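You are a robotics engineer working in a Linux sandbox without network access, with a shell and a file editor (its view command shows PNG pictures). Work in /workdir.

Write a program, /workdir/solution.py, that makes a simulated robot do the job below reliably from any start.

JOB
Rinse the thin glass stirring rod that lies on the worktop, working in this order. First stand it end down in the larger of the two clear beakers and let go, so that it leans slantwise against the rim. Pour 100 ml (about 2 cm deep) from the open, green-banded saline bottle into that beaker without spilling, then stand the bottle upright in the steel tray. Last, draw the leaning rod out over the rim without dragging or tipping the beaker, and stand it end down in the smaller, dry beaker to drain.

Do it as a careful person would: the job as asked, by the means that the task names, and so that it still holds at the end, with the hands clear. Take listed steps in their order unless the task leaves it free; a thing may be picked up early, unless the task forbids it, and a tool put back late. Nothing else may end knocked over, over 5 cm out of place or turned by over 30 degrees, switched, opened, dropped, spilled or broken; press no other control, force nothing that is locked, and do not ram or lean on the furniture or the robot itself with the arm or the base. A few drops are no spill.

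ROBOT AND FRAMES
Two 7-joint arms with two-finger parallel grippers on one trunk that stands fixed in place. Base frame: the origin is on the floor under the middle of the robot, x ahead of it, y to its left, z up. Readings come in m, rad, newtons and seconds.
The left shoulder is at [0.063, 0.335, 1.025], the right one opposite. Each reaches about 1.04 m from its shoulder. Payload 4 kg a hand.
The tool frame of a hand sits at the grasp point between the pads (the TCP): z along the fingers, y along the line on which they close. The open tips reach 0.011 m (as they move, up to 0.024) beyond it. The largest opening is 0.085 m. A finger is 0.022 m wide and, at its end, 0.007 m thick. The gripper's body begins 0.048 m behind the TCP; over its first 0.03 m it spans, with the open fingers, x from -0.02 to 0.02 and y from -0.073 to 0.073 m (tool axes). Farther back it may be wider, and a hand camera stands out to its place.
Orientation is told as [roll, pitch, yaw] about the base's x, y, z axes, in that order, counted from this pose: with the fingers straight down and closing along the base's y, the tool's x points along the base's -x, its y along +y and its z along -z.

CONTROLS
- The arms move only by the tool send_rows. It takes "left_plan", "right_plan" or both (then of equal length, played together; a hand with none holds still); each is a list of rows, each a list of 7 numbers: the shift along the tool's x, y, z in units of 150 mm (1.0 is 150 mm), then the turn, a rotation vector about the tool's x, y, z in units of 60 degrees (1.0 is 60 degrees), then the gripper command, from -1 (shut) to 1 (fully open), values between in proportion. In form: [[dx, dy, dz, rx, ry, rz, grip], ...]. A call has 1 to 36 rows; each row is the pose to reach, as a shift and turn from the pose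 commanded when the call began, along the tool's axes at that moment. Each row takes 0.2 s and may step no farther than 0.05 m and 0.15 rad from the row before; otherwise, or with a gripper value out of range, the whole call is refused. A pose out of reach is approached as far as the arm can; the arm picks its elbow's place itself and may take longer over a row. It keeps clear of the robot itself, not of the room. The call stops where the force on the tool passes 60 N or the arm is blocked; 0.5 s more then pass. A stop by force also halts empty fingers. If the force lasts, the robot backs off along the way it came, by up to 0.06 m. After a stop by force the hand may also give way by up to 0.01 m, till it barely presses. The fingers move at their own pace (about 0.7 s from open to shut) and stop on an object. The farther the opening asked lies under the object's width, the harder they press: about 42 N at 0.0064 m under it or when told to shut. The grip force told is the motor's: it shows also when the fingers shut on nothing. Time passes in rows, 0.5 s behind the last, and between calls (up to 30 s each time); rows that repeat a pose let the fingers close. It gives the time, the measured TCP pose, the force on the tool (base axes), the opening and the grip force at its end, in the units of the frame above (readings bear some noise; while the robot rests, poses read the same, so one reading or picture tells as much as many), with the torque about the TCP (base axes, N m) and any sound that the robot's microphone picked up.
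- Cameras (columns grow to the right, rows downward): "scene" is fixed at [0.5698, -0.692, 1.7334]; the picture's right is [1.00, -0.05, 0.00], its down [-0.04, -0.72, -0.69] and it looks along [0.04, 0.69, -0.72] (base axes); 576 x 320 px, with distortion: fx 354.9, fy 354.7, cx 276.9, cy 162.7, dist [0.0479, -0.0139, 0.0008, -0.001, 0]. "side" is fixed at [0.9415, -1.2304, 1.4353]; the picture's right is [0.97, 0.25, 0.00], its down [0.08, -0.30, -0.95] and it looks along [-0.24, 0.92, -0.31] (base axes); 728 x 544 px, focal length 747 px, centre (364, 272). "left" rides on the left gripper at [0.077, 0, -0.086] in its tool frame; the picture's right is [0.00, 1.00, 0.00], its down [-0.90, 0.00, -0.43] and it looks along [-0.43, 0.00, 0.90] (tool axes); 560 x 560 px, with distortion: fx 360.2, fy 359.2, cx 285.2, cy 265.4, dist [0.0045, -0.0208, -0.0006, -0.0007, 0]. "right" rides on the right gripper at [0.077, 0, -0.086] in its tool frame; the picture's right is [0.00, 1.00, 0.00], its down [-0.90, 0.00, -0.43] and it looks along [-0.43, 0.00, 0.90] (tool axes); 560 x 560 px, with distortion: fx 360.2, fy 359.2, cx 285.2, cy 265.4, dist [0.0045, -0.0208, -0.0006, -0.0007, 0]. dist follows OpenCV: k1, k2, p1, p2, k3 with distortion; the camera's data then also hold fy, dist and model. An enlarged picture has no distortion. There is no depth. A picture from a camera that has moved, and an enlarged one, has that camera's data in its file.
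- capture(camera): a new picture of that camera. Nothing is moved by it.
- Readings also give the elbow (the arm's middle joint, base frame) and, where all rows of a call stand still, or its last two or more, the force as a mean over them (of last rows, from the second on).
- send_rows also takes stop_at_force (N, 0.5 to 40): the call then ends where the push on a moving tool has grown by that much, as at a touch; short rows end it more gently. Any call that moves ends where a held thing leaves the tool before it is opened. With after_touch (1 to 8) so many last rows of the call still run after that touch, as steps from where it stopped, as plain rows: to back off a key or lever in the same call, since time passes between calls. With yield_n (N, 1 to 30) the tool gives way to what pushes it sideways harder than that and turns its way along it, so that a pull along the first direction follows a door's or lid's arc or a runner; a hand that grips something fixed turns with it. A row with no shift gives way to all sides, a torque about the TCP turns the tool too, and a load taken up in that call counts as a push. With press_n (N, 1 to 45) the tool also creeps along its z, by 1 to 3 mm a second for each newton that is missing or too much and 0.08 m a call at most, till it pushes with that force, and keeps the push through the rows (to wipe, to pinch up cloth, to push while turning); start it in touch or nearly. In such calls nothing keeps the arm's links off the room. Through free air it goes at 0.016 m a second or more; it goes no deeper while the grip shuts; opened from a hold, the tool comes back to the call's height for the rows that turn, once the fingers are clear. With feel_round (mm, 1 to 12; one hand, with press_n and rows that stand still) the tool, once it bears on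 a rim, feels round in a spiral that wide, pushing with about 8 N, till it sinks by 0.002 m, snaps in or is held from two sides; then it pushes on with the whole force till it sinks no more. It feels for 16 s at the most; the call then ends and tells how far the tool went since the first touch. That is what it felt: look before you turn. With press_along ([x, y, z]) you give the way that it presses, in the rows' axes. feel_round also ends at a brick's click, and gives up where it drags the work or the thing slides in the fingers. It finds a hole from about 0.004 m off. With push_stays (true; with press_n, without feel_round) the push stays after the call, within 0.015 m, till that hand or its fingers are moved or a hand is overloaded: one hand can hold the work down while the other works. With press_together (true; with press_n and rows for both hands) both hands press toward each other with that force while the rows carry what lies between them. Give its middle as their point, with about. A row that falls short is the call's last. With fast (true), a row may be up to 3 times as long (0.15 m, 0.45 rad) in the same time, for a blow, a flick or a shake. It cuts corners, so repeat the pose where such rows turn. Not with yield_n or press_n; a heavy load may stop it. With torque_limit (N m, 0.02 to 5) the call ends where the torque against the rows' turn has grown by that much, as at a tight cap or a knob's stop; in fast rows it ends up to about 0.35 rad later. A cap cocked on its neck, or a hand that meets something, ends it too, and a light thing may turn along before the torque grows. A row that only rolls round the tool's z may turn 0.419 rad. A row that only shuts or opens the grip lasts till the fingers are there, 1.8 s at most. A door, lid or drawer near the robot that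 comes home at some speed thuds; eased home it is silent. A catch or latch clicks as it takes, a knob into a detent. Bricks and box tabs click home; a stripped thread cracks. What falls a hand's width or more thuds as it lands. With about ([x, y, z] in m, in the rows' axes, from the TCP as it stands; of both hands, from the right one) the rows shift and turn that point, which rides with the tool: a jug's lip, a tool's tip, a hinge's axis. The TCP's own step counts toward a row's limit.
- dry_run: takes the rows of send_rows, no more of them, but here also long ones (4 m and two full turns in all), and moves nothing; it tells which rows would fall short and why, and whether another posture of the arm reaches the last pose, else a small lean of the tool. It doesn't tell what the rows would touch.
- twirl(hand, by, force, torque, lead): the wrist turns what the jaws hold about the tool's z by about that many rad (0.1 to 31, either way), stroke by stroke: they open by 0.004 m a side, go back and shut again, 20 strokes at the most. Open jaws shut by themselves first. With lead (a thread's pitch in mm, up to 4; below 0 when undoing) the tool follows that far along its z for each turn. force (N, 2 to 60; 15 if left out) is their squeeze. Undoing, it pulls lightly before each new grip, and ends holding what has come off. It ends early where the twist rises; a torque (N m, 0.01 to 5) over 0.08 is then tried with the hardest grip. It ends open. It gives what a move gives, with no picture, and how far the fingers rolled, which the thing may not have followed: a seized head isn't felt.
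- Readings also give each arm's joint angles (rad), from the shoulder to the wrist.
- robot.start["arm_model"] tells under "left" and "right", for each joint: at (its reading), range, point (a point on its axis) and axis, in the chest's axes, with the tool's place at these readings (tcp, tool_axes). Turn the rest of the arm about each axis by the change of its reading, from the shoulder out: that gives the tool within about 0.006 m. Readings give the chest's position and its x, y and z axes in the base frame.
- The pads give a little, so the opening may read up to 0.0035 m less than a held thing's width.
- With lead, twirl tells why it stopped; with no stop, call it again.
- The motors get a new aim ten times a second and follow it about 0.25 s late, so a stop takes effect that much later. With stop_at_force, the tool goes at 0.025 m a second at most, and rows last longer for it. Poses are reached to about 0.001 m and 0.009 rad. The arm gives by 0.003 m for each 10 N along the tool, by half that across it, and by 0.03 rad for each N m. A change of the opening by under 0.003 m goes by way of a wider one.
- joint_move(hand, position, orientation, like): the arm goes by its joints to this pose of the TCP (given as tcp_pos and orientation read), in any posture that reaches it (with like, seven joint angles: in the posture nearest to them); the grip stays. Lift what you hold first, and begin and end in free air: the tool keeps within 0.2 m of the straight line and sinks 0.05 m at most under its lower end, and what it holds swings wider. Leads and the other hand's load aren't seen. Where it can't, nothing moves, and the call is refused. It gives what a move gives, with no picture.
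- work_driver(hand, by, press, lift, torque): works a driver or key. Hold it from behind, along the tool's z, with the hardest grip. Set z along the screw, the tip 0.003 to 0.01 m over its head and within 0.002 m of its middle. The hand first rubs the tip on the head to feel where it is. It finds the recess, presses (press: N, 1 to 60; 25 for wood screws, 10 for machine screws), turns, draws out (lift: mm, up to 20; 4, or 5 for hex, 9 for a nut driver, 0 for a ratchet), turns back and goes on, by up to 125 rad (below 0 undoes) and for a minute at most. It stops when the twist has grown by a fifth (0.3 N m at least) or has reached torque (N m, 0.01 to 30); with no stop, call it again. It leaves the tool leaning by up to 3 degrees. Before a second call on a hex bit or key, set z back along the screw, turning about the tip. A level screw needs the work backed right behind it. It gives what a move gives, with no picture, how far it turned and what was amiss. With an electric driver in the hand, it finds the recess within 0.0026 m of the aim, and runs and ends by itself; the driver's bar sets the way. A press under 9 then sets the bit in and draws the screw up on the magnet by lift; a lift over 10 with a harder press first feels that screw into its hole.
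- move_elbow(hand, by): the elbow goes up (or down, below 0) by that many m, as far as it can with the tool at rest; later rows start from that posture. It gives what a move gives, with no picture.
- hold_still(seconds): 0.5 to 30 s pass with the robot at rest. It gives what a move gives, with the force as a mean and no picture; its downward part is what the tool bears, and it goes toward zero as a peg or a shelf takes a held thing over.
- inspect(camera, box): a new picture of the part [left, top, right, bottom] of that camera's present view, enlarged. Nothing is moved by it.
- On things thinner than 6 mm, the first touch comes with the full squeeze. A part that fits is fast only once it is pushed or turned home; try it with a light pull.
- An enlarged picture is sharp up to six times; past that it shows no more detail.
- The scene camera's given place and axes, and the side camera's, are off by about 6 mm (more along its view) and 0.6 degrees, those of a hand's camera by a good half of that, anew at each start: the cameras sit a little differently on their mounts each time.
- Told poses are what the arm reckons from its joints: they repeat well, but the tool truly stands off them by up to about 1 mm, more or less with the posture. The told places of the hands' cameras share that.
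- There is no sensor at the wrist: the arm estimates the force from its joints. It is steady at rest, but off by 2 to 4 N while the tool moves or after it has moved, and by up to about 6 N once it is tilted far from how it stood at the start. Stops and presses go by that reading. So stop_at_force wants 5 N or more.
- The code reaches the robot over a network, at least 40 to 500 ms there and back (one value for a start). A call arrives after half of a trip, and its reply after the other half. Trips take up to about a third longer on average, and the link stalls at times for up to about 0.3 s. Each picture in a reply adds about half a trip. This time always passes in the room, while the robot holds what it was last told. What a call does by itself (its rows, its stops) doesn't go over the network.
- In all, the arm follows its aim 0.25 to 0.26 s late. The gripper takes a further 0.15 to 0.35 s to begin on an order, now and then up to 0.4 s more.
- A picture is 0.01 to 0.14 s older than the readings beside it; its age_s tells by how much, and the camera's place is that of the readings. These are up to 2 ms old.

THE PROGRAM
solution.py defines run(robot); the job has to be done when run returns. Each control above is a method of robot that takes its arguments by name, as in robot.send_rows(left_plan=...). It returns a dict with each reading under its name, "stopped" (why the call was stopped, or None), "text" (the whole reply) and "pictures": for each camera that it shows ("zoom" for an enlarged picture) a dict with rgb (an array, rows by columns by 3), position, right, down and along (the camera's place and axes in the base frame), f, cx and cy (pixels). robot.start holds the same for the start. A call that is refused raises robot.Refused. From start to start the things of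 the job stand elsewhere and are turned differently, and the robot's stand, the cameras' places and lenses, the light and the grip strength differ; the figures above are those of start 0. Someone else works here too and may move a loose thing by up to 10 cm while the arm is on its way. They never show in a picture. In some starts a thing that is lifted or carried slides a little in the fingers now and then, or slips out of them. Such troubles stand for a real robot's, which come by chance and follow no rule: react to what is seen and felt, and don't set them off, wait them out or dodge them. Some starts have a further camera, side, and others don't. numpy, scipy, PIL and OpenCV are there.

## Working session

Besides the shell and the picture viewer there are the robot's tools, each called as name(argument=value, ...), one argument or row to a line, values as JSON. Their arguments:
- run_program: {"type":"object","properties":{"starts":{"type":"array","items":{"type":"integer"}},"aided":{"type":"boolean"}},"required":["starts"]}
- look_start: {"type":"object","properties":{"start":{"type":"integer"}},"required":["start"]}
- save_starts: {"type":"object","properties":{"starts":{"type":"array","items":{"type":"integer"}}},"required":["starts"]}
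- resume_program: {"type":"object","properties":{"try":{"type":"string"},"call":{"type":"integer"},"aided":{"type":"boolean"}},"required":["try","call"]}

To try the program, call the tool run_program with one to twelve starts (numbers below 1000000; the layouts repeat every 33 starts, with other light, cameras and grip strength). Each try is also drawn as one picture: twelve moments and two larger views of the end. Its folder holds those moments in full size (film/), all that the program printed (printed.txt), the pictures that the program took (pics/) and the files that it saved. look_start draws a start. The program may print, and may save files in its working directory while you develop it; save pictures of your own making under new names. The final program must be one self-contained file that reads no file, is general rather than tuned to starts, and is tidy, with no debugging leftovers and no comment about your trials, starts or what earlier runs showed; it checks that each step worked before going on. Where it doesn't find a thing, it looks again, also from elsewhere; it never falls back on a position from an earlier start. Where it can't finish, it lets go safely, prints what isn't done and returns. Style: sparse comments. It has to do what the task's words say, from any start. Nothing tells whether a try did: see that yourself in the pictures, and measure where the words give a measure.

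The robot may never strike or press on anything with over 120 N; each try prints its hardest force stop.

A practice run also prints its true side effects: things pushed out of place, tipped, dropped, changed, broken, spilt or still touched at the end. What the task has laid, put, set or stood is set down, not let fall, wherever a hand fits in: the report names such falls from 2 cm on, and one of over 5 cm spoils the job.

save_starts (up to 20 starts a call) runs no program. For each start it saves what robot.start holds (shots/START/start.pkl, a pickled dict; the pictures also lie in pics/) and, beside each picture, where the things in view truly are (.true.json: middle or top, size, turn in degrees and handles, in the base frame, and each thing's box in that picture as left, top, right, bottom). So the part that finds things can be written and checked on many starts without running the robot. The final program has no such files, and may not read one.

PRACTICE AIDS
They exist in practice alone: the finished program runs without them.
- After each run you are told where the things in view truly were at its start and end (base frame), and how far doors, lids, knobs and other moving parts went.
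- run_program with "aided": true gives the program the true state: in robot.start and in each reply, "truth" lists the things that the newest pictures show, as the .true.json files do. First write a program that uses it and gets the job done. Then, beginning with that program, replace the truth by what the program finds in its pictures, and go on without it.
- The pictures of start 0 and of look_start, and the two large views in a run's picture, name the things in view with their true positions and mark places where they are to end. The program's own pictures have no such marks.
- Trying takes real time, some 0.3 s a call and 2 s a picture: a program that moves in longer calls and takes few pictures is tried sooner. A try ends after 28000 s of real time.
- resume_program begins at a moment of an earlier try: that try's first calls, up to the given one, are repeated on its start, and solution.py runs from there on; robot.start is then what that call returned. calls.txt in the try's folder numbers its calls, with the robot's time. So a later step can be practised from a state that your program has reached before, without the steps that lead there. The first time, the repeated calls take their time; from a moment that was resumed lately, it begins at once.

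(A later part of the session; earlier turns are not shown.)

```bash
cd /workdir && python lev2.py '031_*' >/dev/null 2>&1; cp v/a.png v/lev031.png; cat src/f_job.py
```

```text
# ---------------------------------------------------------------- the job

def kept_ml(tilt):
    """What the bottle can hold at this tilt."""
    z = np.arange(0.002, BOTTLE_HEIGHT, 0.0005)
    radius = np.interp(z, *BOTTLE_PROFILE) - 0.001
    u = np.clip((radius[-1] - (BOTTLE_HEIGHT - z) / np.tan(np.radians(tilt))) / radius, -1, 1)
    return (radius ** 2 * (np.arccos(u) - u * np.sqrt(1 - u ** 2))).sum() * 0.0005 * 1e6


def tilt_keeping(ml):
    tilts = np.arange(92, 60, -1.0)
    return np.interp(ml, [kept_ml(tilt) for tilt in tilts], tilts)


class Job(Bench):
    def __init__(self, robot):
        super().__init__(robot)
        self.load = self.held = self.way_back = None
        self.rod_place, self.missed = "worktop", set()
        self.poured, self.steepest = 0.0, None

    def planner(self, arm=None):
        arm = arm or self.worker
        other = self.watcher if arm is self.worker else self.worker
        eyes = [np.multiply(PERCH[0], [1, other.side, 1])] + [self.lenses[c].pose[:3, 3] for c in self.fixed_cameras]
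        return Planner(arm, self.things, self.table, eyes, other.as_obstacles() if arm is self.worker else [])

    def region(self, name):
        if name != "rod":
            return around(place_of(self.things[name]) + 0.09 * UP, [0.14, 0.14, 0.09])
        if self.rod_place:
            return around(rod_ends(self.things["rod"]), [0.11, 0.11, 0.02])
        return around(np.r_[AREA_MIDDLE, self.table], [*AREA_REACH, 0.1])

    def look_for(self, needed, others=()):
        def check(views):
            if self.load == "bottle":  # close by, its circles pass for a beaker's rim
                views[0].blank(bottle_outline(self.worker.pose @ self.held))
            seen = {name for name in (needed, *others) if name != "rod" and self.follow(views, name)}
            if self.load != "rod" and (needed == "rod" or self.rod_place in BEAKERS):
                place = self.spot_rod(views, [self.rod_place] if self.rod_place else ["worktop", *BEAKERS])
                if place:
                    self.rod_place = place
                    seen.add("rod")
            if needed == "bottle" and needed in seen:
                self.things["lean"] = bottle_lean(views, self.things["bottle"])
            return needed in seen

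        self.look(self.region(needed), check, f"the {TITLES[needed]} was not seen")

    def check_scene(self, needed):
        """Bring all places up to date; the needed thing has to be seen, and so has what seems to have moved."""
        others = {name: place_of(self.things[name]) for name in TITLES if name not in (needed, "rod", self.load)}
        self.look_for(needed, others)
        for name, place in others.items():
            if norm(place_of(self.things[name]) - place) > 0.02:
                self.look_for(name)

    def largest_change(self, before):
        def marks(things):
            return np.array([*np.sort(rod_ends(things["rod"]), 0), things["large"], things["small"],
                             bottle_waist(things)[:3, 3], things["tray"][:3, 3] / 2])
        return norm(marks(before) - marks(self.things)).max()

    def choose_arm(self, make_plan):
        """Where the worker has no good plan and the watcher has a better one, they swap."""
        plan = make_plan(self.planner())
        if plan is None or plan.cost > 9:
            other = make_plan(self.planner(self.watcher))
            if other and (plan is None or other.cost + 2 < plan.cost):
                self.perch(self.worker)
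                self.worker, self.watcher, plan = self.watcher, self.worker, other
        return plan

    def approach(self, name, opening, make_plan):
        """Bring the open hand before the thing, planning anew if things are moved meanwhile."""
        for attempt in range(5):
            plan = self.choose_arm(make_plan)
            if plan is None:
                raise Trouble(f"there is no clear way to the {TITLES[name]}")
            arm, before = self.worker, dict(self.things)
            entry, look = plan.path[:2]
            arm.swing(entry, plan.first)
            arm.opening = opening
            for way in ([entry], [look]) if attempt < 2 else ([entry, look],):
                arm.move(*way)
                self.check_scene(name)
                if self.largest_change(before) > 0.015:
                    arm.move(entry)
                    break
            else:
                return plan
        raise Trouble(f"the {TITLES[name]} does not stay in place")

    def gripping(self):
        width = 2 * (ROD_RADIUS if self.load == "rod" else BOTTLE_RADIUS)
        return 0.92 * width - 0.0025 < self.worker.width < width + 0.004

    def check_grip(self):
        if not self.gripping():
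            raise Trouble(f"the {TITLES[self.load]} is not in the hand")

    def take_up(self, name, pose, plan):
        """Grip the thing that is at this pose and lift it as planned."""
        arm = self.worker
        grasp, lifted = arm.pose @ np.linalg.inv(plan.path[2]) @ plan.path[2:]
        self.load, self.held, self.weights[name] = name, np.linalg.inv(grasp) @ pose, 0
        self.way_back = np.array([lifted, grasp]), self.held
        arm.grip(0 if name == "rod" else 2 * BOTTLE_RADIUS - 0.012)
        self.check_grip()
        arm.move(lifted, step=0.012)
        self.check_grip()

    def fetch_rod(self, target, lean_costs):
        source = self.rod_place if self.rod_place in BEAKERS else None
        plan = self.approach("rod", 0.035 if source else 0.024, lambda p: p.fetch_rod(source, target, lean_costs))
        arm = self.worker
        grasp = realignment(plan.path[2] @ plan.info, rod_ends(self.things["rod"])) @ plan.path[2]
        if source:
            arm.move(backed(grasp, 0.05), grasp, step=0.012)
        else:
            arm.move(shifted(grasp, 0.03 * UP), shifted(grasp, 0.006 * UP), step=0.015)
            if arm.lower_to_touch(0.012):
                arm.move(shifted(arm.pose, 0.0015 * UP))
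        self.take_up("rod", grasp @ plan.info, plan)

    def fetch_bottle(self, to_pour):
        plan = self.approach("bottle", FULL_OPENING, lambda p: p.fetch_bottle(to_pour))
        offset = (bottle_waist(self.things) - plan.path[2])[:3, 3]
        look, grasp = (shifted(pose, offset) for pose in plan.path[1:3])
        self.worker.move(look, grasp, step=0.015)
        self.take_up("bottle", grasp @ plan.info, plan)
        self.check_load()
        if norm(difference(plan.info, self.held)[0]) > 0.016:
            raise PoorGrip("the bottle slid in the fingers")

    def check_load(self):
        """See how the held thing now sits in the fingers."""
        self.check_grip()
        tool = self.worker.pose
        if self.load == "rod":
            held = self.look(around(rod_ends(tool @ self.held), 0.05),
                             lambda views: fit_held_rod(views, tool, self.held), "the rod was not seen in the hand")
        else:
            held = fit_held_bottle(self.take(self.worker.name), tool, self.held)
            if held is None:
                raise Trouble("the bottle was not seen in the hand")
        self.held = held

    def carry(self, make_options):
        arm, planner = self.worker, self.planner()
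        plan = planner.carry(arm.pose, arm.joints, self.load, self.held, make_options(planner))
        if plan is None:
            raise PoorGrip(f"there is no clear way for the {TITLES[self.load]}")
        arm.move(*plan.path[1:5])
        return plan.path[4:], plan.info

    def unless_hidden(self, check, *arguments):
        """What is missed twice at the same point of the job is taken to be hidden by the hand."""
        try:
            check(*arguments)
        except Unseen as unseen:
            if str(unseen) not in self.missed:
                self.missed.add(str(unseen))
                raise

    def carry_to(self, target, make_options):
        """Carry the load to the start of the best option; gives its path, corrected by a last look."""
        self.check_scene(target)
        for _ in range(4):
            before, held = dict(self.things), self.held
            path, info = self.carry(make_options)
            self.unless_hidden(self.check_load)
            self.unless_hidden(self.check_scene, target)
            slip = held @ np.linalg.inv(self.held)
            if max(self.largest_change(before), norm(slip[:3, 3]), 0.1 * norm(turn_vector(slip[:3, :3]))) < 0.012:
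                path = frame(np.eye(3), place_of(self.things[target]) - place_of(before[target])) @ path @ slip
                self.worker.move(path[0], step=0.015)
                return path, info
        raise Trouble(f"the {TITLES[target]} does not stay in place")

    def let_go(self, opening, away):
        self.worker.grip(opening)
        self.load = None
        self.worker.move(away, step=0.015)

    def stand_rod(self, name, lean_costs):
        if self.load != "rod":
            if self.rod_place == name:
                return
            self.fetch_rod(name, lean_costs)
        (_, release, away, high), _ = self.carry_to(name, lambda p: p.rod_stands(name, self.held, lean_costs))
        self.worker.move(release, step=0.012)
        self.rod_place, self.things["rod"] = name, release @ self.held
        self.let_go(0.035, away)
        self.check_scene("rod")
        self.worker.move(high)

    def lean_rod(self):
        self.stand_rod("large", self.planner().lean_costs())

    def drain_rod(self):
        self.stand_rod("small", {azimuth: 1.5 * max(heading(azimuth)[0], 0) for azimuth in range(0, 360, 20)})

    def enough_poured(self):
        """Read the level, but not through the bottle, whose own liquid would mislead."""
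        foot = self.things["large"]

        def check(views):
            if self.load:
                tool, bottle, liquid = self.worker.pose[None], bottle_balls(self.held), foot + 0.02 * UP
                views = [v for v in views if clearance(tool, bottle, [capsule(liquid, v.pose[:3, 3], 0.01)]) > 0]
            return self.volume(views) if views else None

        self.poured = self.look(around(foot + 0.06 * UP, [0.045, 0.045, 0.06]), check, "the level was not seen")
        print(f"In the beaker: {self.poured:.0f} ml")
        return self.poured > 0.93 * DOSE_ML

    def next_tilt(self):
        """First no more than the dose even from a full bottle, then most of what is missing."""
        if self.steepest is None:
            return tilt_keeping(BOTTLE_ML - DOSE_ML)
        return tilt_keeping(kept_ml(self.steepest) - 0.8 * (DOSE_ML - self.poured))

    def pour(self):
        if self.steepest and self.enough_poured():
            return
        if self.load != "bottle":
            self.fetch_bottle(to_pour=True)
        arm = self.worker
        (ready, half, poised, _), direction = self.carry_to("large", lambda p: p.pours(self.held))
        foot = self.things["large"]

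        def tilted(tilt):
            return pouring_bottle(foot, *direction, tilt) @ np.linalg.inv(self.held)

        arm.move(half, poised, angle=0.06)
        try:
            tipped = None
            for _ in range(6):
                self.unless_hidden(self.check_scene, "large")
                if norm(self.things["large"] - foot) > 0.008:
                    raise Trouble("the large beaker has moved")
                self.check_load()
                if tipped is not None:
                    self.steepest = angle_between((tipped @ self.held)[:3, 2], UP)
                self.steepest = self.next_tilt()
                tipped = tilted(self.steepest)
                arm.move(*map(tilted, np.linspace(60, self.steepest, 4)), step=0.005, angle=0.012)
                arm.wait(5)
                arm.move(tilted(60), angle=0.05)
                arm.wait(3)
                if self.enough_poured():
                    return
            raise Trouble("the bottle gives too little")
        finally:
            if self.gripping():
                arm.move(tilted(60), half, ready)

    def upright_in_tray(self):
        inside = beyond_tray(self.things["tray"], self.things["bottle"]) < -BOTTLE_RADIUS
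        return inside and not self.things["lean"].any()

    def park_bottle(self):
        if self.load != "bottle":
            if self.upright_in_tray():
                return
            self.fetch_bottle(to_pour=False)
        arm = self.worker
        (hover, standing, away, high), _ = self.carry_to("tray", lambda p: p.bottle_stands(self.held))
        arm.move(shifted(standing, 0.022 * UP), step=0.01)
        if not arm.lower_to_touch(0.035) or arm.pose[2, 3] > standing[2, 3] + 0.009:
            arm.move(hover, step=0.01)
            raise Trouble("the bottle did not meet the tray's floor")
        self.things["bottle"] = np.r_[(arm.pose @ self.held)[:2, 3], self.table + TRAY_FLOOR]
        self.let_go(FULL_OPENING, away)
        self.check_scene("bottle")
        arm.move(high)
        if not self.upright_in_tray():
            raise Trouble("the bottle is not upright inside the tray")

    def withdraw(self):
        arm = self.worker
        self.load = None
        arm.grip(min(arm.opening + 0.037, FULL_OPENING))
        if arm.pose[2, 3] < self.table + TRAVEL_HEIGHT - 0.01:
            away = backed(arm.pose, 0.06)
            arm.move(away, self.planner().high(away))

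    def put_back(self):
        """Lower the held thing to where it came from, or else to what is straight below."""
        arm, (path, held) = self.worker, self.way_back
        try:
            (_, rest), _ = self.carry(lambda p: p.returns(self.load, path, held @ np.linalg.inv(self.held)))
        except PoorGrip:
            rest = None
        if self.load == "rod" and rest is not None:
            arm.move(shifted(rest, 0.003 * UP), step=0.01)
        else:
            arm.lower_to_touch(arm.pose[2, 3] - self.table)

    def recover(self, name, troubles):
        """After a mishap, clear the view, or let go and find the thing again."""
        arm = self.worker
        arm.wait(1)
        if self.load and self.gripping():
            if not isinstance(troubles[-1], PoorGrip):
                self.carry(lambda p: p.asides(arm.pose, self.watched))
                return
            self.put_back()
        if name == "rod":
            self.rod_place = None
        elif self.load:
            self.things["bottle"] = np.r_[arm.pose[:2, 3], self.table]
        self.withdraw()
        arm.swing(self.station_pose(arm, STATIONS[len(troubles) % len(STATIONS)]))
        self.check_scene(name)

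    def give_up(self):
        if self.load and self.gripping():
            self.put_back()
        self.withdraw()


def run(robot):
    job = Job(robot)
    steps = [("find the things", job.survey, None),
             ("lean the rod in the large beaker", job.lean_rod, "rod"),
             ("pour the saline", job.pour, "bottle"),
             ("stand the bottle in the tray", job.park_bottle, "bottle"),
             ("stand the rod in the small beaker", job.drain_rod, "rod")]
    for done, (title, step, handled) in enumerate(steps):
        troubles = []
        while len(troubles) < 6:
            try:
                if troubles and handled:
                    job.recover(handled, troubles)
                step()
                break
            except Trouble as trouble:
                print(f"Could not {title}: {trouble}")
                troubles.append(trouble)
        else:
            if handled:
                with suppress(Trouble):
                    job.give_up()
            print("Not done: " + "; ".join(title for title, _, _ in steps[done:]))
            return
    print("Done")
```

View /workdir/runs/031_start30023/film.png

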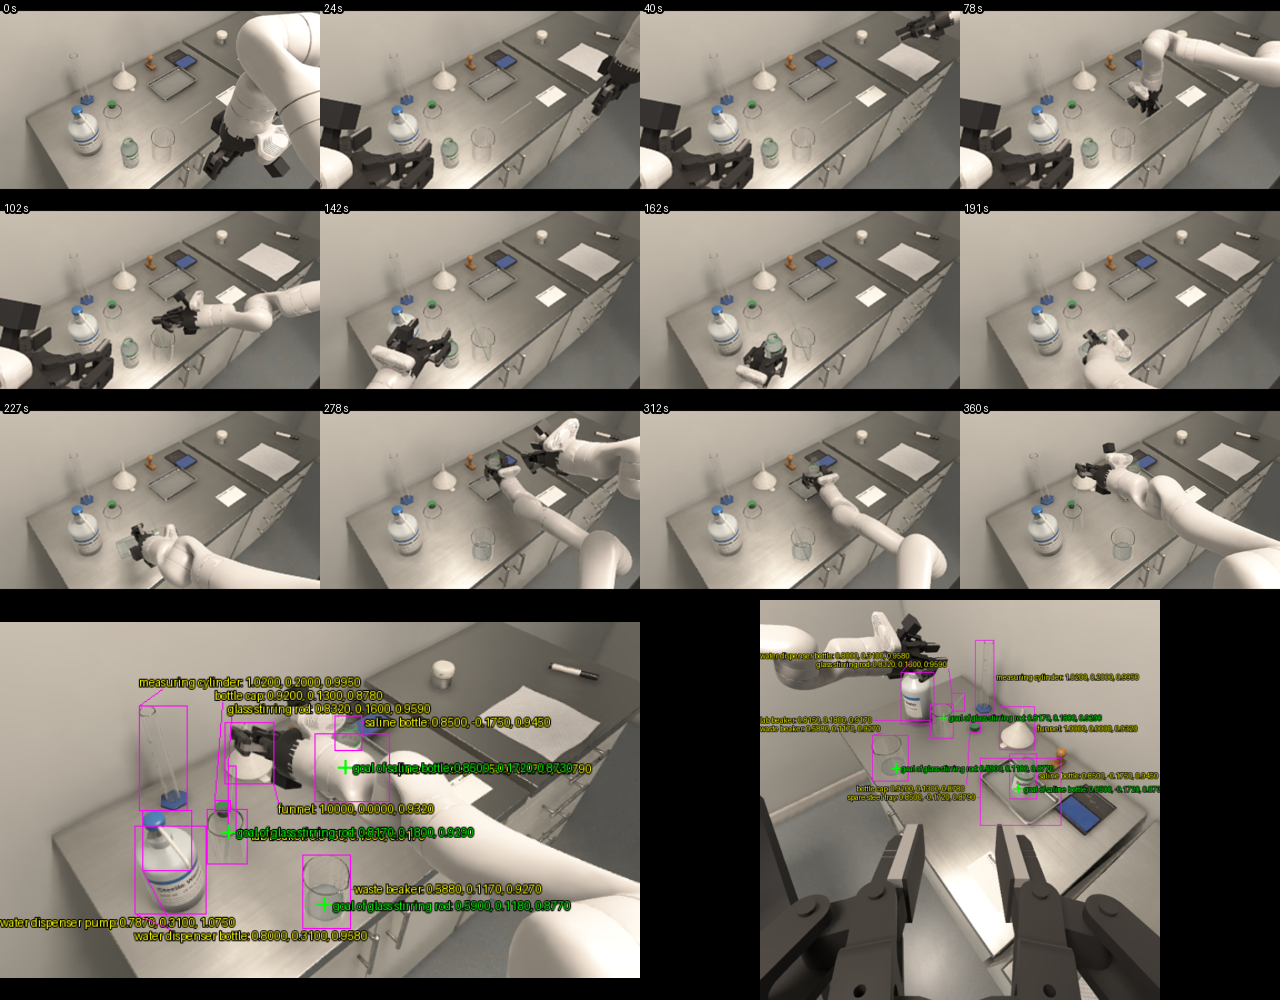

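View /workdir/v/lev031.png

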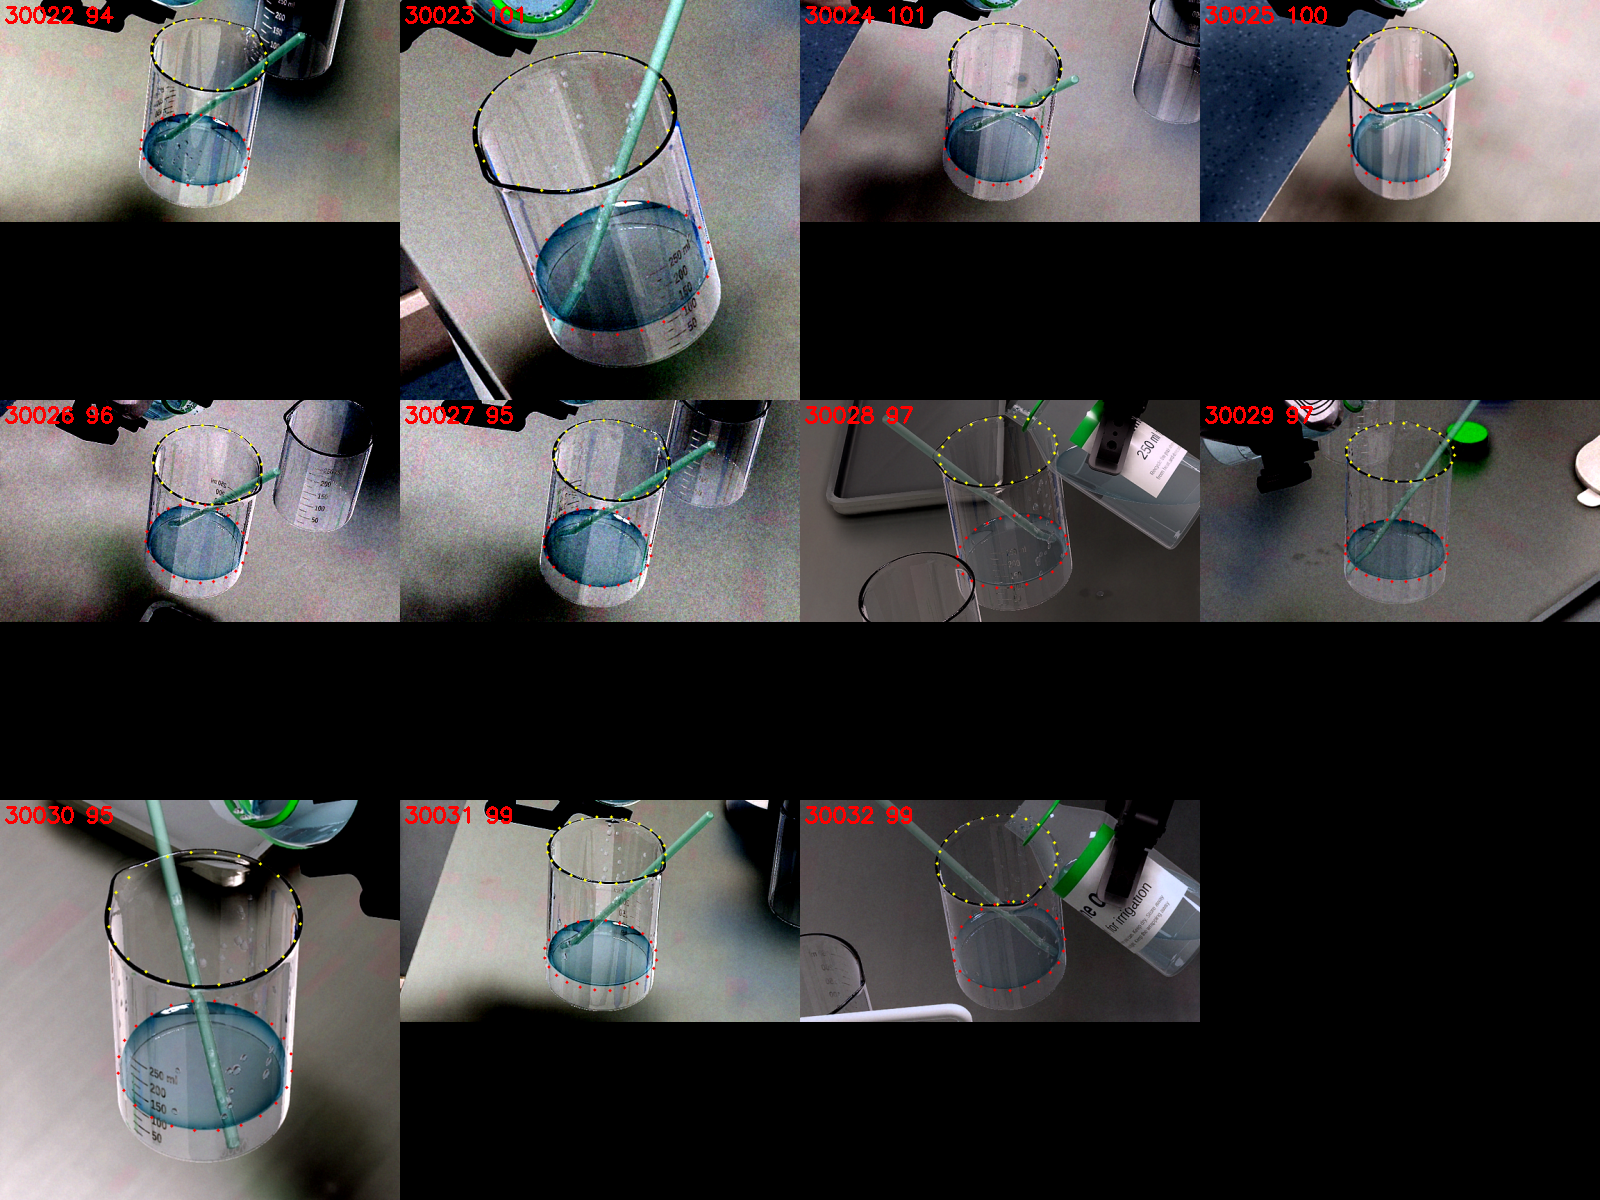

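run_program(
  starts=[30033,30034,30036,30037,30038,30039,30040,30041,30042,30043],
)

```text
start 30033: the program ran to its end; ended at 327 s after 155 calls; force stops 0; side effects: none; picture: runs/032_start30033/film.png
truly, at the start (base frame, m): glass stirring rod middle [0.65, -0.18, 0.873], turned 180.0 degrees; waste beaker middle [0.851, -0.028, 0.927], turned 106.0 degrees; saline bottle middle [0.691, 0.153, 0.941], turned -169.0 degrees; spare steel tray top [0.79, -0.189, 0.873], turned -7.0 degrees; lab beaker middle [0.927, 0.159, 0.917], turned 2.0 degrees
truly, at the end (base frame, m): glass stirring rod middle [0.932, 0.134, 0.959], turned 50.0 degrees; waste beaker middle [0.851, -0.029, 0.927], turned 106.0 degrees; saline bottle middle [0.788, -0.188, 0.945], turned -165.0 degrees; spare steel tray top [0.79, -0.189, 0.873], turned -7.0 degrees; lab beaker middle [0.927, 0.159, 0.917], turned 2.0 degrees; water dispenser pump middle [0.787, 0.26, 1.075], slid to -0.0 (shut 0.0, open 0.024); measuring cylinder middle [1.02, 0.15, 0.995], turned 180.0 degrees; water dispenser bottle middle [0.8, 0.26, 0.958], turned 180.0 degrees; bottle cap middle [0.92, 0.08, 0.878], turned 180.0 degrees; funnel middle [1.0, -0.05, 0.932], turned 180.0 degrees; spare steel tray middle [0.79, -0.189, 0.879], turned -7.0 degrees; rubber stamp middle [1.02, -0.22, 0.909], turned 180.0 degrees
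truly, parts that move: water dispenser pump slides from 0 (shut) to 24 (open) mm: -0 at the start, -0 to -0 on the way, -0 at the end; right checking bench door turns from 0 (shut) to 108 (open) degrees: 0 at the start, 0 to 0 on the way, 0 at the end
In the beaker: 61 ml
In the beaker: 93 ml
In the beaker: 99 ml
Done

start 30034: the program ran to its end; ended at 314 s after 155 calls; force stops 0; side effects: none; picture: runs/032_start30034/film.png
truly, at the start (base frame, m): glass stirring rod middle [0.65, -0.18, 0.873], turned 180.0 degrees; waste beaker middle [0.814, -0.013, 0.927], turned -159.0 degrees; saline bottle middle [0.727, 0.111, 0.941], turned -77.0 degrees; spare steel tray top [0.791, -0.36, 0.873], turned -96.0 degrees; lab beaker middle [0.852, 0.159, 0.917], turned 177.0 degrees
truly, at the end (base frame, m): glass stirring rod middle [0.846, 0.134, 0.959], turned -5.0 degrees; waste beaker middle [0.814, -0.012, 0.927], turned -159.0 degrees; saline bottle middle [0.791, -0.361, 0.945], turned -77.0 degrees; spare steel tray top [0.791, -0.36, 0.873], turned -96.0 degrees; lab beaker middle [0.852, 0.159, 0.917], turned 177.0 degrees; water dispenser pump middle [0.787, 0.26, 1.075], slid to -0.0 (shut 0.0, open 0.024); water dispenser bottle middle [0.8, 0.26, 0.958], turned 180.0 degrees; measuring cylinder middle [1.02, 0.15, 0.995], turned 180.0 degrees; bottle cap middle [0.92, 0.08, 0.878], turned 180.0 degrees; funnel middle [1.0, -0.05, 0.932], turned 180.0 degrees
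truly, parts that move: water dispenser pump slides from 0 (shut) to 24 (open) mm: -0 at the start, -0 to -0 on the way, -0 at the end; right checking bench door turns from 0 (shut) to 108 (open) degrees: 0 at the start, 0 to 0 on the way, 0 at the end; dial turns from 0 (shut) to 355 (open) degrees: 0 at the start, 0 to 0 on the way, 0 at the end
In the beaker: 56 ml
In the beaker: 87 ml
In the beaker: 99 ml
Done

start 30036: the program ran to its end; ended at 342 s after 167 calls; force stops 0; side effects: none; picture: runs/032_start30036/film.png
truly, at the start (base frame, m): glass stirring rod middle [0.65, -0.13, 0.873], turned 180.0 degrees; waste beaker middle [0.696, 0.07, 0.927], turned 86.0 degrees; saline bottle middle [0.556, 0.148, 0.941], turned -16.0 degrees; spare steel tray top [0.735, -0.221, 0.873], turned -90.0 degrees; lab beaker middle [0.839, 0.167, 0.917], turned -19.0 degrees
truly, at the end (base frame, m): glass stirring rod middle [0.853, 0.145, 0.96], turned 46.0 degrees; waste beaker middle [0.696, 0.07, 0.927], turned 86.0 degrees; saline bottle middle [0.739, -0.223, 0.945], turned -44.0 degrees; spare steel tray top [0.735, -0.221, 0.873], turned -90.0 degrees; lab beaker middle [0.839, 0.167, 0.917], turned -19.0 degrees; water dispenser pump middle [0.787, 0.31, 1.075], slid to -0.0 (shut 0.0, open 0.024); water dispenser bottle middle [0.8, 0.31, 0.958], turned 180.0 degrees; measuring cylinder middle [1.02, 0.2, 0.995], turned 180.0 degrees; bottle cap middle [0.92, 0.13, 0.878], turned 180.0 degrees; funnel middle [1.0, 0.0, 0.932], turned 180.0 degrees
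truly, parts that move: water dispenser pump slides from 0 (shut) to 24 (open) mm: -0 at the start, -0 to -0 on the way, -0 at the end; right checking bench door turns from 0 (shut) to 108 (open) degrees: 0 at the start, 0 to 0 on the way, 0 at the end
In the beaker: 54 ml
In the beaker: 89 ml
In the beaker: 93 ml
In the beaker: 97 ml
Done

start 30037: the program ran to its end; ended at 333 s after 168 calls; force stops 0; side effects: none; picture: runs/032_start30037/film.png
truly, at the start (base frame, m): glass stirring rod middle [0.65, -0.18, 0.873], turned 180.0 degrees; waste beaker middle [0.714, -0.064, 0.927], turned -176.0 degrees; saline bottle middle [0.602, 0.094, 0.941], turned 11.0 degrees; spare steel tray top [0.85, -0.222, 0.873], turned -90.0 degrees; lab beaker middle [0.818, 0.088, 0.917], turned 153.0 degrees
truly, at the end (base frame, m): glass stirring rod middle [0.812, 0.065, 0.96], turned -20.0 degrees; waste beaker middle [0.714, -0.064, 0.927], turned -176.0 degrees; saline bottle middle [0.847, -0.222, 0.945], turned 15.0 degrees; spare steel tray top [0.85, -0.222, 0.873], turned -90.0 degrees; lab beaker middle [0.818, 0.088, 0.917], turned 153.0 degrees; water dispenser pump middle [0.787, 0.26, 1.075], slid to -0.0 (shut 0.0, open 0.024); water dispenser bottle middle [0.8, 0.26, 0.958], turned 180.0 degrees; bottle cap middle [0.92, 0.08, 0.878], turned 180.0 degrees; measuring cylinder middle [1.02, 0.15, 0.995], turned 180.0 degrees; funnel middle [1.0, -0.05, 0.932], turned 180.0 degrees; spare steel tray middle [0.85, -0.222, 0.879], turned -90.0 degrees
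truly, parts that move: water dispenser pump slides from 0 (shut) to 24 (open) mm: -0 at the start, -0 to -0 on the way, -0 at the end; right checking bench door turns from 0 (shut) to 108 (open) degrees: 0 at the start, 0 to 0 on the way, 0 at the end; dial turns from 0 (shut) to 355 (open) degrees: 0 at the start, 0 to 0 on the way, 0 at the end
In the beaker: 64 ml
In the beaker: 77 ml
In the beaker: 103 ml
Could not stand the bottle in the tray: the bottle did not meet the tray's floor
Done

start 30038: the program ran to its end; ended at 309 s after 144 calls; force stops 0; side effects: none; picture: runs/032_start30038/film.png
truly, at the start (base frame, m): glass stirring rod middle [0.65, -0.13, 0.873], turned 180.0 degrees; waste beaker middle [0.651, 0.059, 0.927], turned -3.0 degrees; saline bottle middle [0.623, 0.16, 0.941], turned -130.0 degrees; spare steel tray top [0.85, -0.172, 0.873], turned -90.0 degrees; lab beaker middle [0.819, 0.083, 0.917], turned 102.0 degrees
truly, at the end (base frame, m): glass stirring rod middle [0.825, 0.058, 0.958], turned -16.0 degrees; waste beaker middle [0.651, 0.06, 0.927], turned -4.0 degrees; saline bottle middle [0.849, -0.17, 0.945], turned -91.0 degrees; spare steel tray top [0.85, -0.172, 0.873], turned -90.0 degrees; lab beaker middle [0.819, 0.083, 0.917], turned 102.0 degrees; water dispenser pump middle [0.787, 0.31, 1.075], slid to -0.0 (shut 0.0, open 0.024); bottle cap middle [0.92, 0.13, 0.878], turned 180.0 degrees; water dispenser bottle middle [0.8, 0.31, 0.958], turned 180.0 degrees; measuring cylinder middle [1.02, 0.2, 0.995], turned 180.0 degrees; funnel middle [1.0, 0.0, 0.932], turned 180.0 degrees; spare steel tray middle [0.85, -0.172, 0.879], turned -90.0 degrees; rubber stamp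 middle [1.02, -0.17, 0.909], turned 180.0 degrees
truly, parts that move: water dispenser pump slides from 0 (shut) to 24 (open) mm: -0 at the start, -0 to -0 on the way, -0 at the end; right checking bench door turns from 0 (shut) to 108 (open) degrees: 0 at the start, 0 to 0 on the way, 0 at the end
In the beaker: 43 ml
In the beaker: 95 ml
Done

start 30039: the program ran to its end; ended at 325 s after 155 calls; force stops 0; side effects: none; picture: runs/032_start30039/film.png
truly, at the start (base frame, m): glass stirring rod middle [0.7, -0.23, 0.873], turned 180.0 degrees; waste beaker middle [0.614, 0.031, 0.927], turned 21.0 degrees; saline bottle middle [0.76, 0.059, 0.941], turned -49.0 degrees; spare steel tray top [0.855, -0.307, 0.873], turned 89.0 degrees; lab beaker middle [0.872, 0.083, 0.917], turned 13.0 degrees
truly, at the end (base frame, m): glass stirring rod middle [0.886, 0.062, 0.96], turned -40.0 degrees; waste beaker middle [0.614, 0.031, 0.927], turned 21.0 degrees; saline bottle middle [0.851, -0.307, 0.945], turned -85.0 degrees; spare steel tray top [0.855, -0.307, 0.873], turned 89.0 degrees; lab beaker middle [0.872, 0.083, 0.917], turned 13.0 degrees; water dispenser pump middle [0.837, 0.21, 1.075], slid to -0.0 (shut 0.0, open 0.024); water dispenser bottle middle [0.85, 0.21, 0.958], turned 180.0 degrees; bottle cap middle [0.97, 0.03, 0.878], turned 180.0 degrees; measuring cylinder middle [1.07, 0.1, 0.995], turned 180.0 degrees; funnel middle [1.05, -0.1, 0.932], turned 180.0 degrees
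truly, parts that move: water dispenser pump slides from 0 (shut) to 24 (open) mm: -0 at the start, -0 to -0 on the way, -0 at the end; right checking bench door turns from 0 (shut) to 108 (open) degrees: 0 at the start, 0 to 0 on the way, 0 at the end; dial turns from 0 (shut) to 355 (open) degrees: 0 at the start, 0 to 0 on the way, 0 at the end
In the beaker: 56 ml
In the beaker: 92 ml
In the beaker: 98 ml
Done

start 30040: the program ran to its end; ended at 289 s after 143 calls; force stops 0; side effects: none; picture: runs/032_start30040/film.png
truly, at the start (base frame, m): glass stirring rod middle [0.65, -0.23, 0.873], turned 180.0 degrees; waste beaker middle [0.613, -0.053, 0.927], turned 24.0 degrees; saline bottle middle [0.642, 0.216, 0.941], turned 18.0 degrees; spare steel tray top [0.78, -0.148, 0.873], turned -90.0 degrees; lab beaker middle [0.702, 0.062, 0.917], turned -75.0 degrees
truly, at the end (base frame, m): glass stirring rod middle [0.708, 0.036, 0.959], turned -40.0 degrees; waste beaker middle [0.613, -0.053, 0.927], turned 24.0 degrees; saline bottle middle [0.779, -0.148, 0.945], turned 25.0 degrees; spare steel tray top [0.78, -0.148, 0.873], turned -90.0 degrees; lab beaker middle [0.702, 0.062, 0.917], turned -75.0 degrees; water dispenser pump middle [0.787, 0.21, 1.075], slid to -0.0 (shut 0.0, open 0.024); water dispenser bottle middle [0.8, 0.21, 0.958], turned 180.0 degrees; spare steel tray middle [0.78, -0.148, 0.879], turned -90.0 degrees; bottle cap middle [0.92, 0.03, 0.878], turned 180.0 degrees; measuring cylinder middle [1.02, 0.1, 0.995], turned 180.0 degrees
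truly, parts that move: water dispenser pump slides from 0 (shut) to 24 (open) mm: -0 at the start, -0 to -0 on the way, -0 at the end; right checking bench door turns from 0 (shut) to 108 (open) degrees: 0 at the start, 0 to 0 on the way, 0 at the end
In the beaker: 58 ml
In the beaker: 94 ml
Done

start 30041: the program ran to its end; ended at 318 s after 155 calls; force stops 0; side effects: none; picture: runs/032_start30041/film.png
truly, at the start (base frame, m): glass stirring rod middle [0.7, -0.18, 0.873], turned 180.0 degrees; waste beaker middle [0.686, 0.008, 0.927], turned 127.0 degrees; saline bottle middle [0.717, 0.327, 0.941], turned 41.0 degrees; spare steel tray top [0.878, -0.195, 0.873], turned 179.0 degrees; lab beaker middle [0.87, 0.107, 0.917], turned -82.0 degrees
truly, at the end (base frame, m): glass stirring rod middle [0.883, 0.085, 0.959], turned -5.0 degrees; waste beaker middle [0.686, 0.008, 0.927], turned 127.0 degrees; saline bottle middle [0.87, -0.195, 0.945], turned 14.0 degrees; spare steel tray top [0.878, -0.195, 0.873], turned 179.0 degrees; lab beaker middle [0.87, 0.107, 0.917], turned -82.0 degrees; water dispenser pump middle [0.837, 0.26, 1.075], slid to -0.0 (shut 0.0, open 0.024); water dispenser bottle middle [0.85, 0.26, 0.958], turned 180.0 degrees; bottle cap middle [0.97, 0.08, 0.878], turned 180.0 degrees; measuring cylinder middle [1.07, 0.15, 0.995], turned 180.0 degrees; funnel middle [1.05, -0.05, 0.932], turned 180.0 degrees; spare steel tray middle [0.878, -0.195, 0.879], turned 179.0 degrees
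truly, parts that move: water dispenser pump slides from 0 (shut) to 24 (open) mm: -0 at the start, -0 to -0 on the way, -0 at the end; right checking bench door turns from 0 (shut) to 108 (open) degrees: 0 at the start, 0 to 0 on the way, 0 at the end
In the beaker: 32 ml
In the beaker: 82 ml
In the beaker: 103 ml
Done

start 30042: the program ran to its end; ended at 299 s after 148 calls; force stops 0; side effects: none; picture: runs/032_start30042/film.png
truly, at the start (base frame, m): glass stirring rod middle [0.65, -0.18, 0.873], turned 180.0 degrees; waste beaker middle [0.686, 0.112, 0.927], turned -56.0 degrees; saline bottle middle [0.572, 0.078, 0.941], turned -66.0 degrees; spare steel tray top [0.804, -0.156, 0.873], turned -176.0 degrees; lab beaker middle [0.841, 0.133, 0.917], turned 167.0 degrees
truly, at the end (base frame, m): glass stirring rod middle [0.85, 0.112, 0.96], turned 45.0 degrees; waste beaker middle [0.686, 0.112, 0.927], turned -56.0 degrees; saline bottle middle [0.807, -0.154, 0.945], turned -37.0 degrees; spare steel tray top [0.804, -0.156, 0.873], turned -176.0 degrees; lab beaker middle [0.841, 0.133, 0.917], turned 167.0 degrees; water dispenser pump middle [0.787, 0.26, 1.075], slid to -0.0 (shut 0.0, open 0.024); water dispenser bottle middle [0.8, 0.26, 0.958], turned 180.0 degrees; bottle cap middle [0.92, 0.08, 0.878], turned 180.0 degrees; measuring cylinder middle [1.02, 0.15, 0.995], turned 180.0 degrees; funnel middle [1.0, -0.05, 0.932], turned 180.0 degrees; spare steel tray middle [0.804, -0.156, 0.879], turned -176.0 degrees; rubber stamp middle [1.02, -0.22, 0.909], turned 180.0 degrees
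truly, parts that move: water dispenser pump slides from 0 (shut) to 24 (open) mm: -0 at the start, -0 to -0 on the way, -0 at the end; right checking bench door turns from 0 (shut) to 108 (open) degrees: 0 at the start, 0 to 0 on the way, 0 at the end
In the beaker: 54 ml
In the beaker: 94 ml
Done

start 30043: the program ran to its end; ended at 367 s after 155 calls; force stops 0; side effects: none; picture: runs/032_start30043/film.png
truly, at the start (base frame, m): glass stirring rod middle [0.7, -0.13, 0.873], turned 180.0 degrees; waste beaker middle [0.786, 0.06, 0.927], turned -10.0 degrees; saline bottle middle [0.659, 0.205, 0.941], turned -117.0 degrees; spare steel tray top [0.817, -0.164, 0.873], turned -68.0 degrees; lab beaker middle [0.885, 0.173, 0.917], turned -123.0 degrees
truly, at the end (base frame, m): glass stirring rod middle [0.878, 0.148, 0.959], turned -40.0 degrees; waste beaker middle [0.786, 0.06, 0.927], turned -10.0 degrees; saline bottle middle [0.818, -0.162, 0.945], turned -117.0 degrees; spare steel tray top [0.817, -0.164, 0.873], turned -68.0 degrees; lab beaker middle [0.885, 0.173, 0.917], turned -123.0 degrees; water dispenser pump middle [0.837, 0.31, 1.075], slid to -0.0 (shut 0.0, open 0.024); water dispenser bottle middle [0.85, 0.31, 0.958], turned 180.0 degrees; bottle cap middle [0.97, 0.13, 0.878], turned 180.0 degrees; measuring cylinder middle [1.07, 0.2, 0.995], turned 180.0 degrees; funnel middle [1.05, 0.0, 0.932], turned 180.0 degrees; spare steel tray middle [0.817, -0.164, 0.879], turned -68.0 degrees
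truly, parts that move: water dispenser pump slides from 0 (shut) to 24 (open) mm: -0 at the start, -0 to -0 on the way, -0 at the end; right checking bench door turns from 0 (shut) to 108 (open) degrees: 0 at the start, 0 to 0 on the way, 0 at the end
In the beaker: 56 ml
In the beaker: 86 ml
In the beaker: 104 ml
Done
```

```bash
cd /workdir && python lev2.py '032_*' >/dev/null 2>&1; cp v/a.png v/lev032.png; ls runs/032_start30037; sed -n 105,150p runs/032_start30037/calls.txt | cut -c1-220; grep -n "def lower_to_touch" -A22 src/b_arm.py
```

```text
calls.txt
film
film.png
pics
printed.txt
solution.py
105 241.8 s inspect
106 242.0 s inspect
107 245.3 s send_rows
108 245.4 s capture
109 245.5 s inspect
110 245.7 s inspect
111 253.1 s send_rows
112 253.1 s capture
113 253.5 s capture
114 253.7 s inspect
115 253.8 s inspect
116 255.8 s send_rows
117 256.8 s send_rows
118 259.9 s send_rows
119 261.3 s send_rows
120 262.9 s hold_still
121 265.4 s send_rows
122 265.4 s capture
123 265.6 s inspect
124 265.7 s inspect
125 271.1 s send_rows
126 271.3 s capture
127 271.9 s capture
128 272.1 s inspect
129 272.2 s inspect
130 275.2 s send_rows
131 276.2 s send_rows
132 280.6 s send_rows
133 282.3 s send_rows
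134 284.1 s send_rows
135 284.2 s capture
136 284.4 s inspect
137 284.5 s inspect
138 289.5 s send_rows
139 297.7 s joint_move
140 299.0 s send_rows
141 299.1 s capture
142 299.3 s inspect
143 299.4 s inspect
144 303.5 s send_rows
145 303.6 s capture
146 303.7 s inspect
147 303.9 s inspect
148 307.8 s send_rows
149 309.6 s send_rows
150 312.7 s send_rows
129:    def lower_to_touch(self, depth, force=6.0):
130-        poses = densify([self.pose, shifted(self.pose, -depth * UP)], max(0.0015, depth / 35), 1)
131-        return bool(self.send(*difference(self.pose, poses[1:]), stop_at_force=force))
132-
133-    def grip(self, opening):
134-        self.opening = opening
135-        self.send(*np.zeros((2, 3, 3)))
136-
137-    def wait(self, seconds):
138-        self.call("hold_still", seconds=seconds)
139-
140-    def swing(self, pose, posture=None):
141-        """Go by the joints; only for poses high above the worktop."""
142-        if posture is None:
143-            options = self.postures(pose[None])[0, :2]
144-            outside = ((options < self.limits[0] + 0.1) | (options > self.limits[1] - 0.1)).any(1)
145-            posture = options[np.argmin(norm(options - self.joints) + 100 * outside)]
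146-        if np.abs(posture - self.joints).max() > 0.02:
147-            orientation = Rotation.from_matrix(pose[:3, :3] * [-1, 1, -1]).as_euler("xyz")
148-            stopped = self.call("joint_move", hand=self.name, position=pose[:3, 3].tolist(),
149-                                orientation=orientation.tolist(), like=posture.tolist())["stopped"]
150-            if stopped:
151-                raise Trouble(f"the {self.name} arm stopped: {stopped}")
```

View /workdir/v/lev032.png

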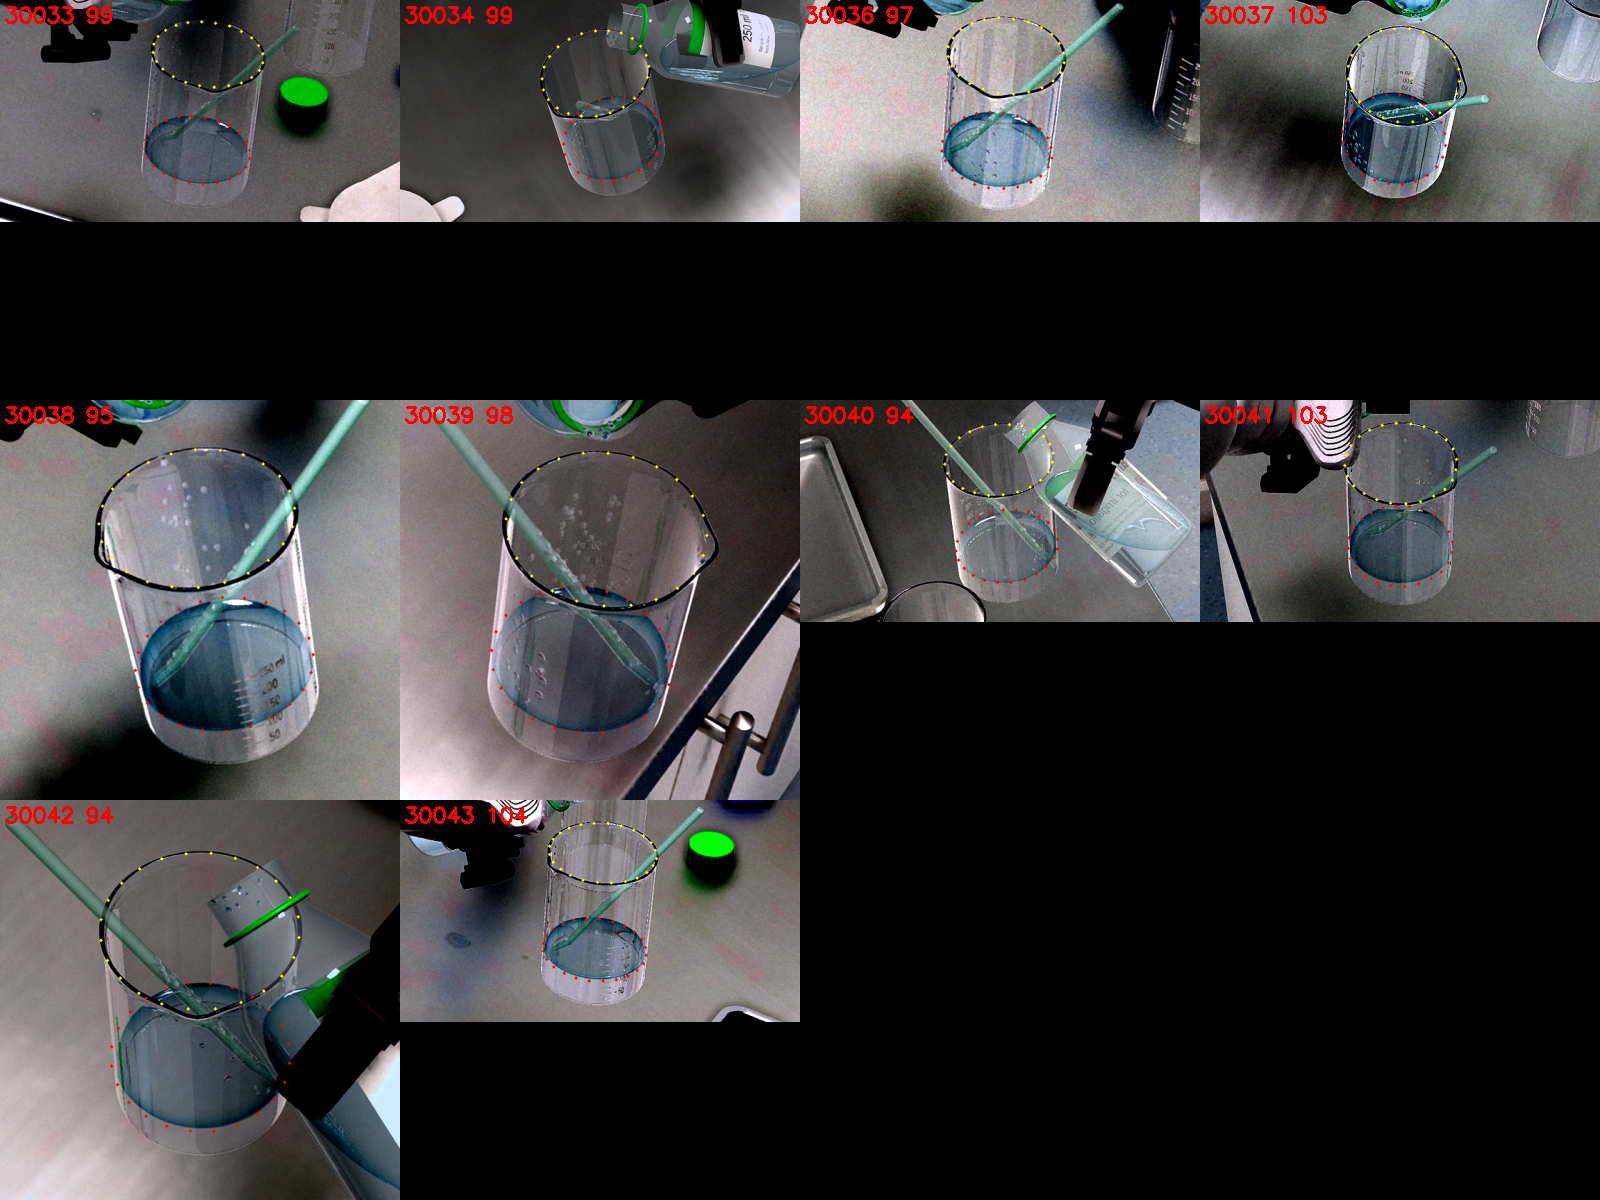

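```bash
cd /workdir && ls runs/032_start30037/pics | grep png | sed -n 68,100p | tr '\n' ' '; echo; cat sheet.py
```

```text
130_right.png 131_zoom.png 132_zoom.png 134_right.png 135_right.png 136_zoom.png 137_zoom.png 145_right.png 146_zoom.png 147_zoom.png 149_right.png 150_right.png 151_zoom.png 152_zoom.png 159_right.png 160_zoom.png 161_zoom.png 166_right.png 167_zoom.png 168_zoom.png 170_right.png 171_zoom.png 172_zoom.png 176_right.png 177_zoom.png 178_zoom.png 181_right.png 182_zoom.png 183_zoom.png 184_right.png 185_zoom.png 186_zoom.png 191_right.png 
import sys,glob,json
from PIL import Image, ImageDraw
d=glob.glob(f'runs/*_start{sys.argv[1]}')[-1]+'/pics/'
fs=sorted(glob.glob(d+'*.png'))
sel=sys.argv[2]
if sel=='scene':
    p0=json.load(open(d+'000_scene.json'))['position']
    fs=[f for f in fs if 'zoom' in f and max(abs(a-b) for a,b in zip(json.load(open(f[:-3]+'json'))['position'],p0))<.001][3:]
else: fs=[glob.glob(d+'%03d_*.png'%n)[0] for n in eval(sel)]
cols,s=int(sys.argv[3]),int(sys.argv[4])
ims=[]
for f in fs:
    im=Image.open(f).convert('RGB'); im.thumbnail((s,s)); ImageDraw.Draw(im).text((2,2),f.split('/')[-1][:-4],fill=(255,0,0)); ims.append(im)
h=max(i.size[1] for i in ims)
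S=Image.new('RGB',(cols*s,(len(fs)+cols-1)//cols*h))
for i,im in enumerate(ims): S.paste(im,((i%cols)*s,(i//cols)*h))
S.save('v/a.png')
```

```bash
cd /workdir && python sheet.py 30037 '[130,134,145,149,136,137,151,152]' 4 380
```

```text
(no output)
```

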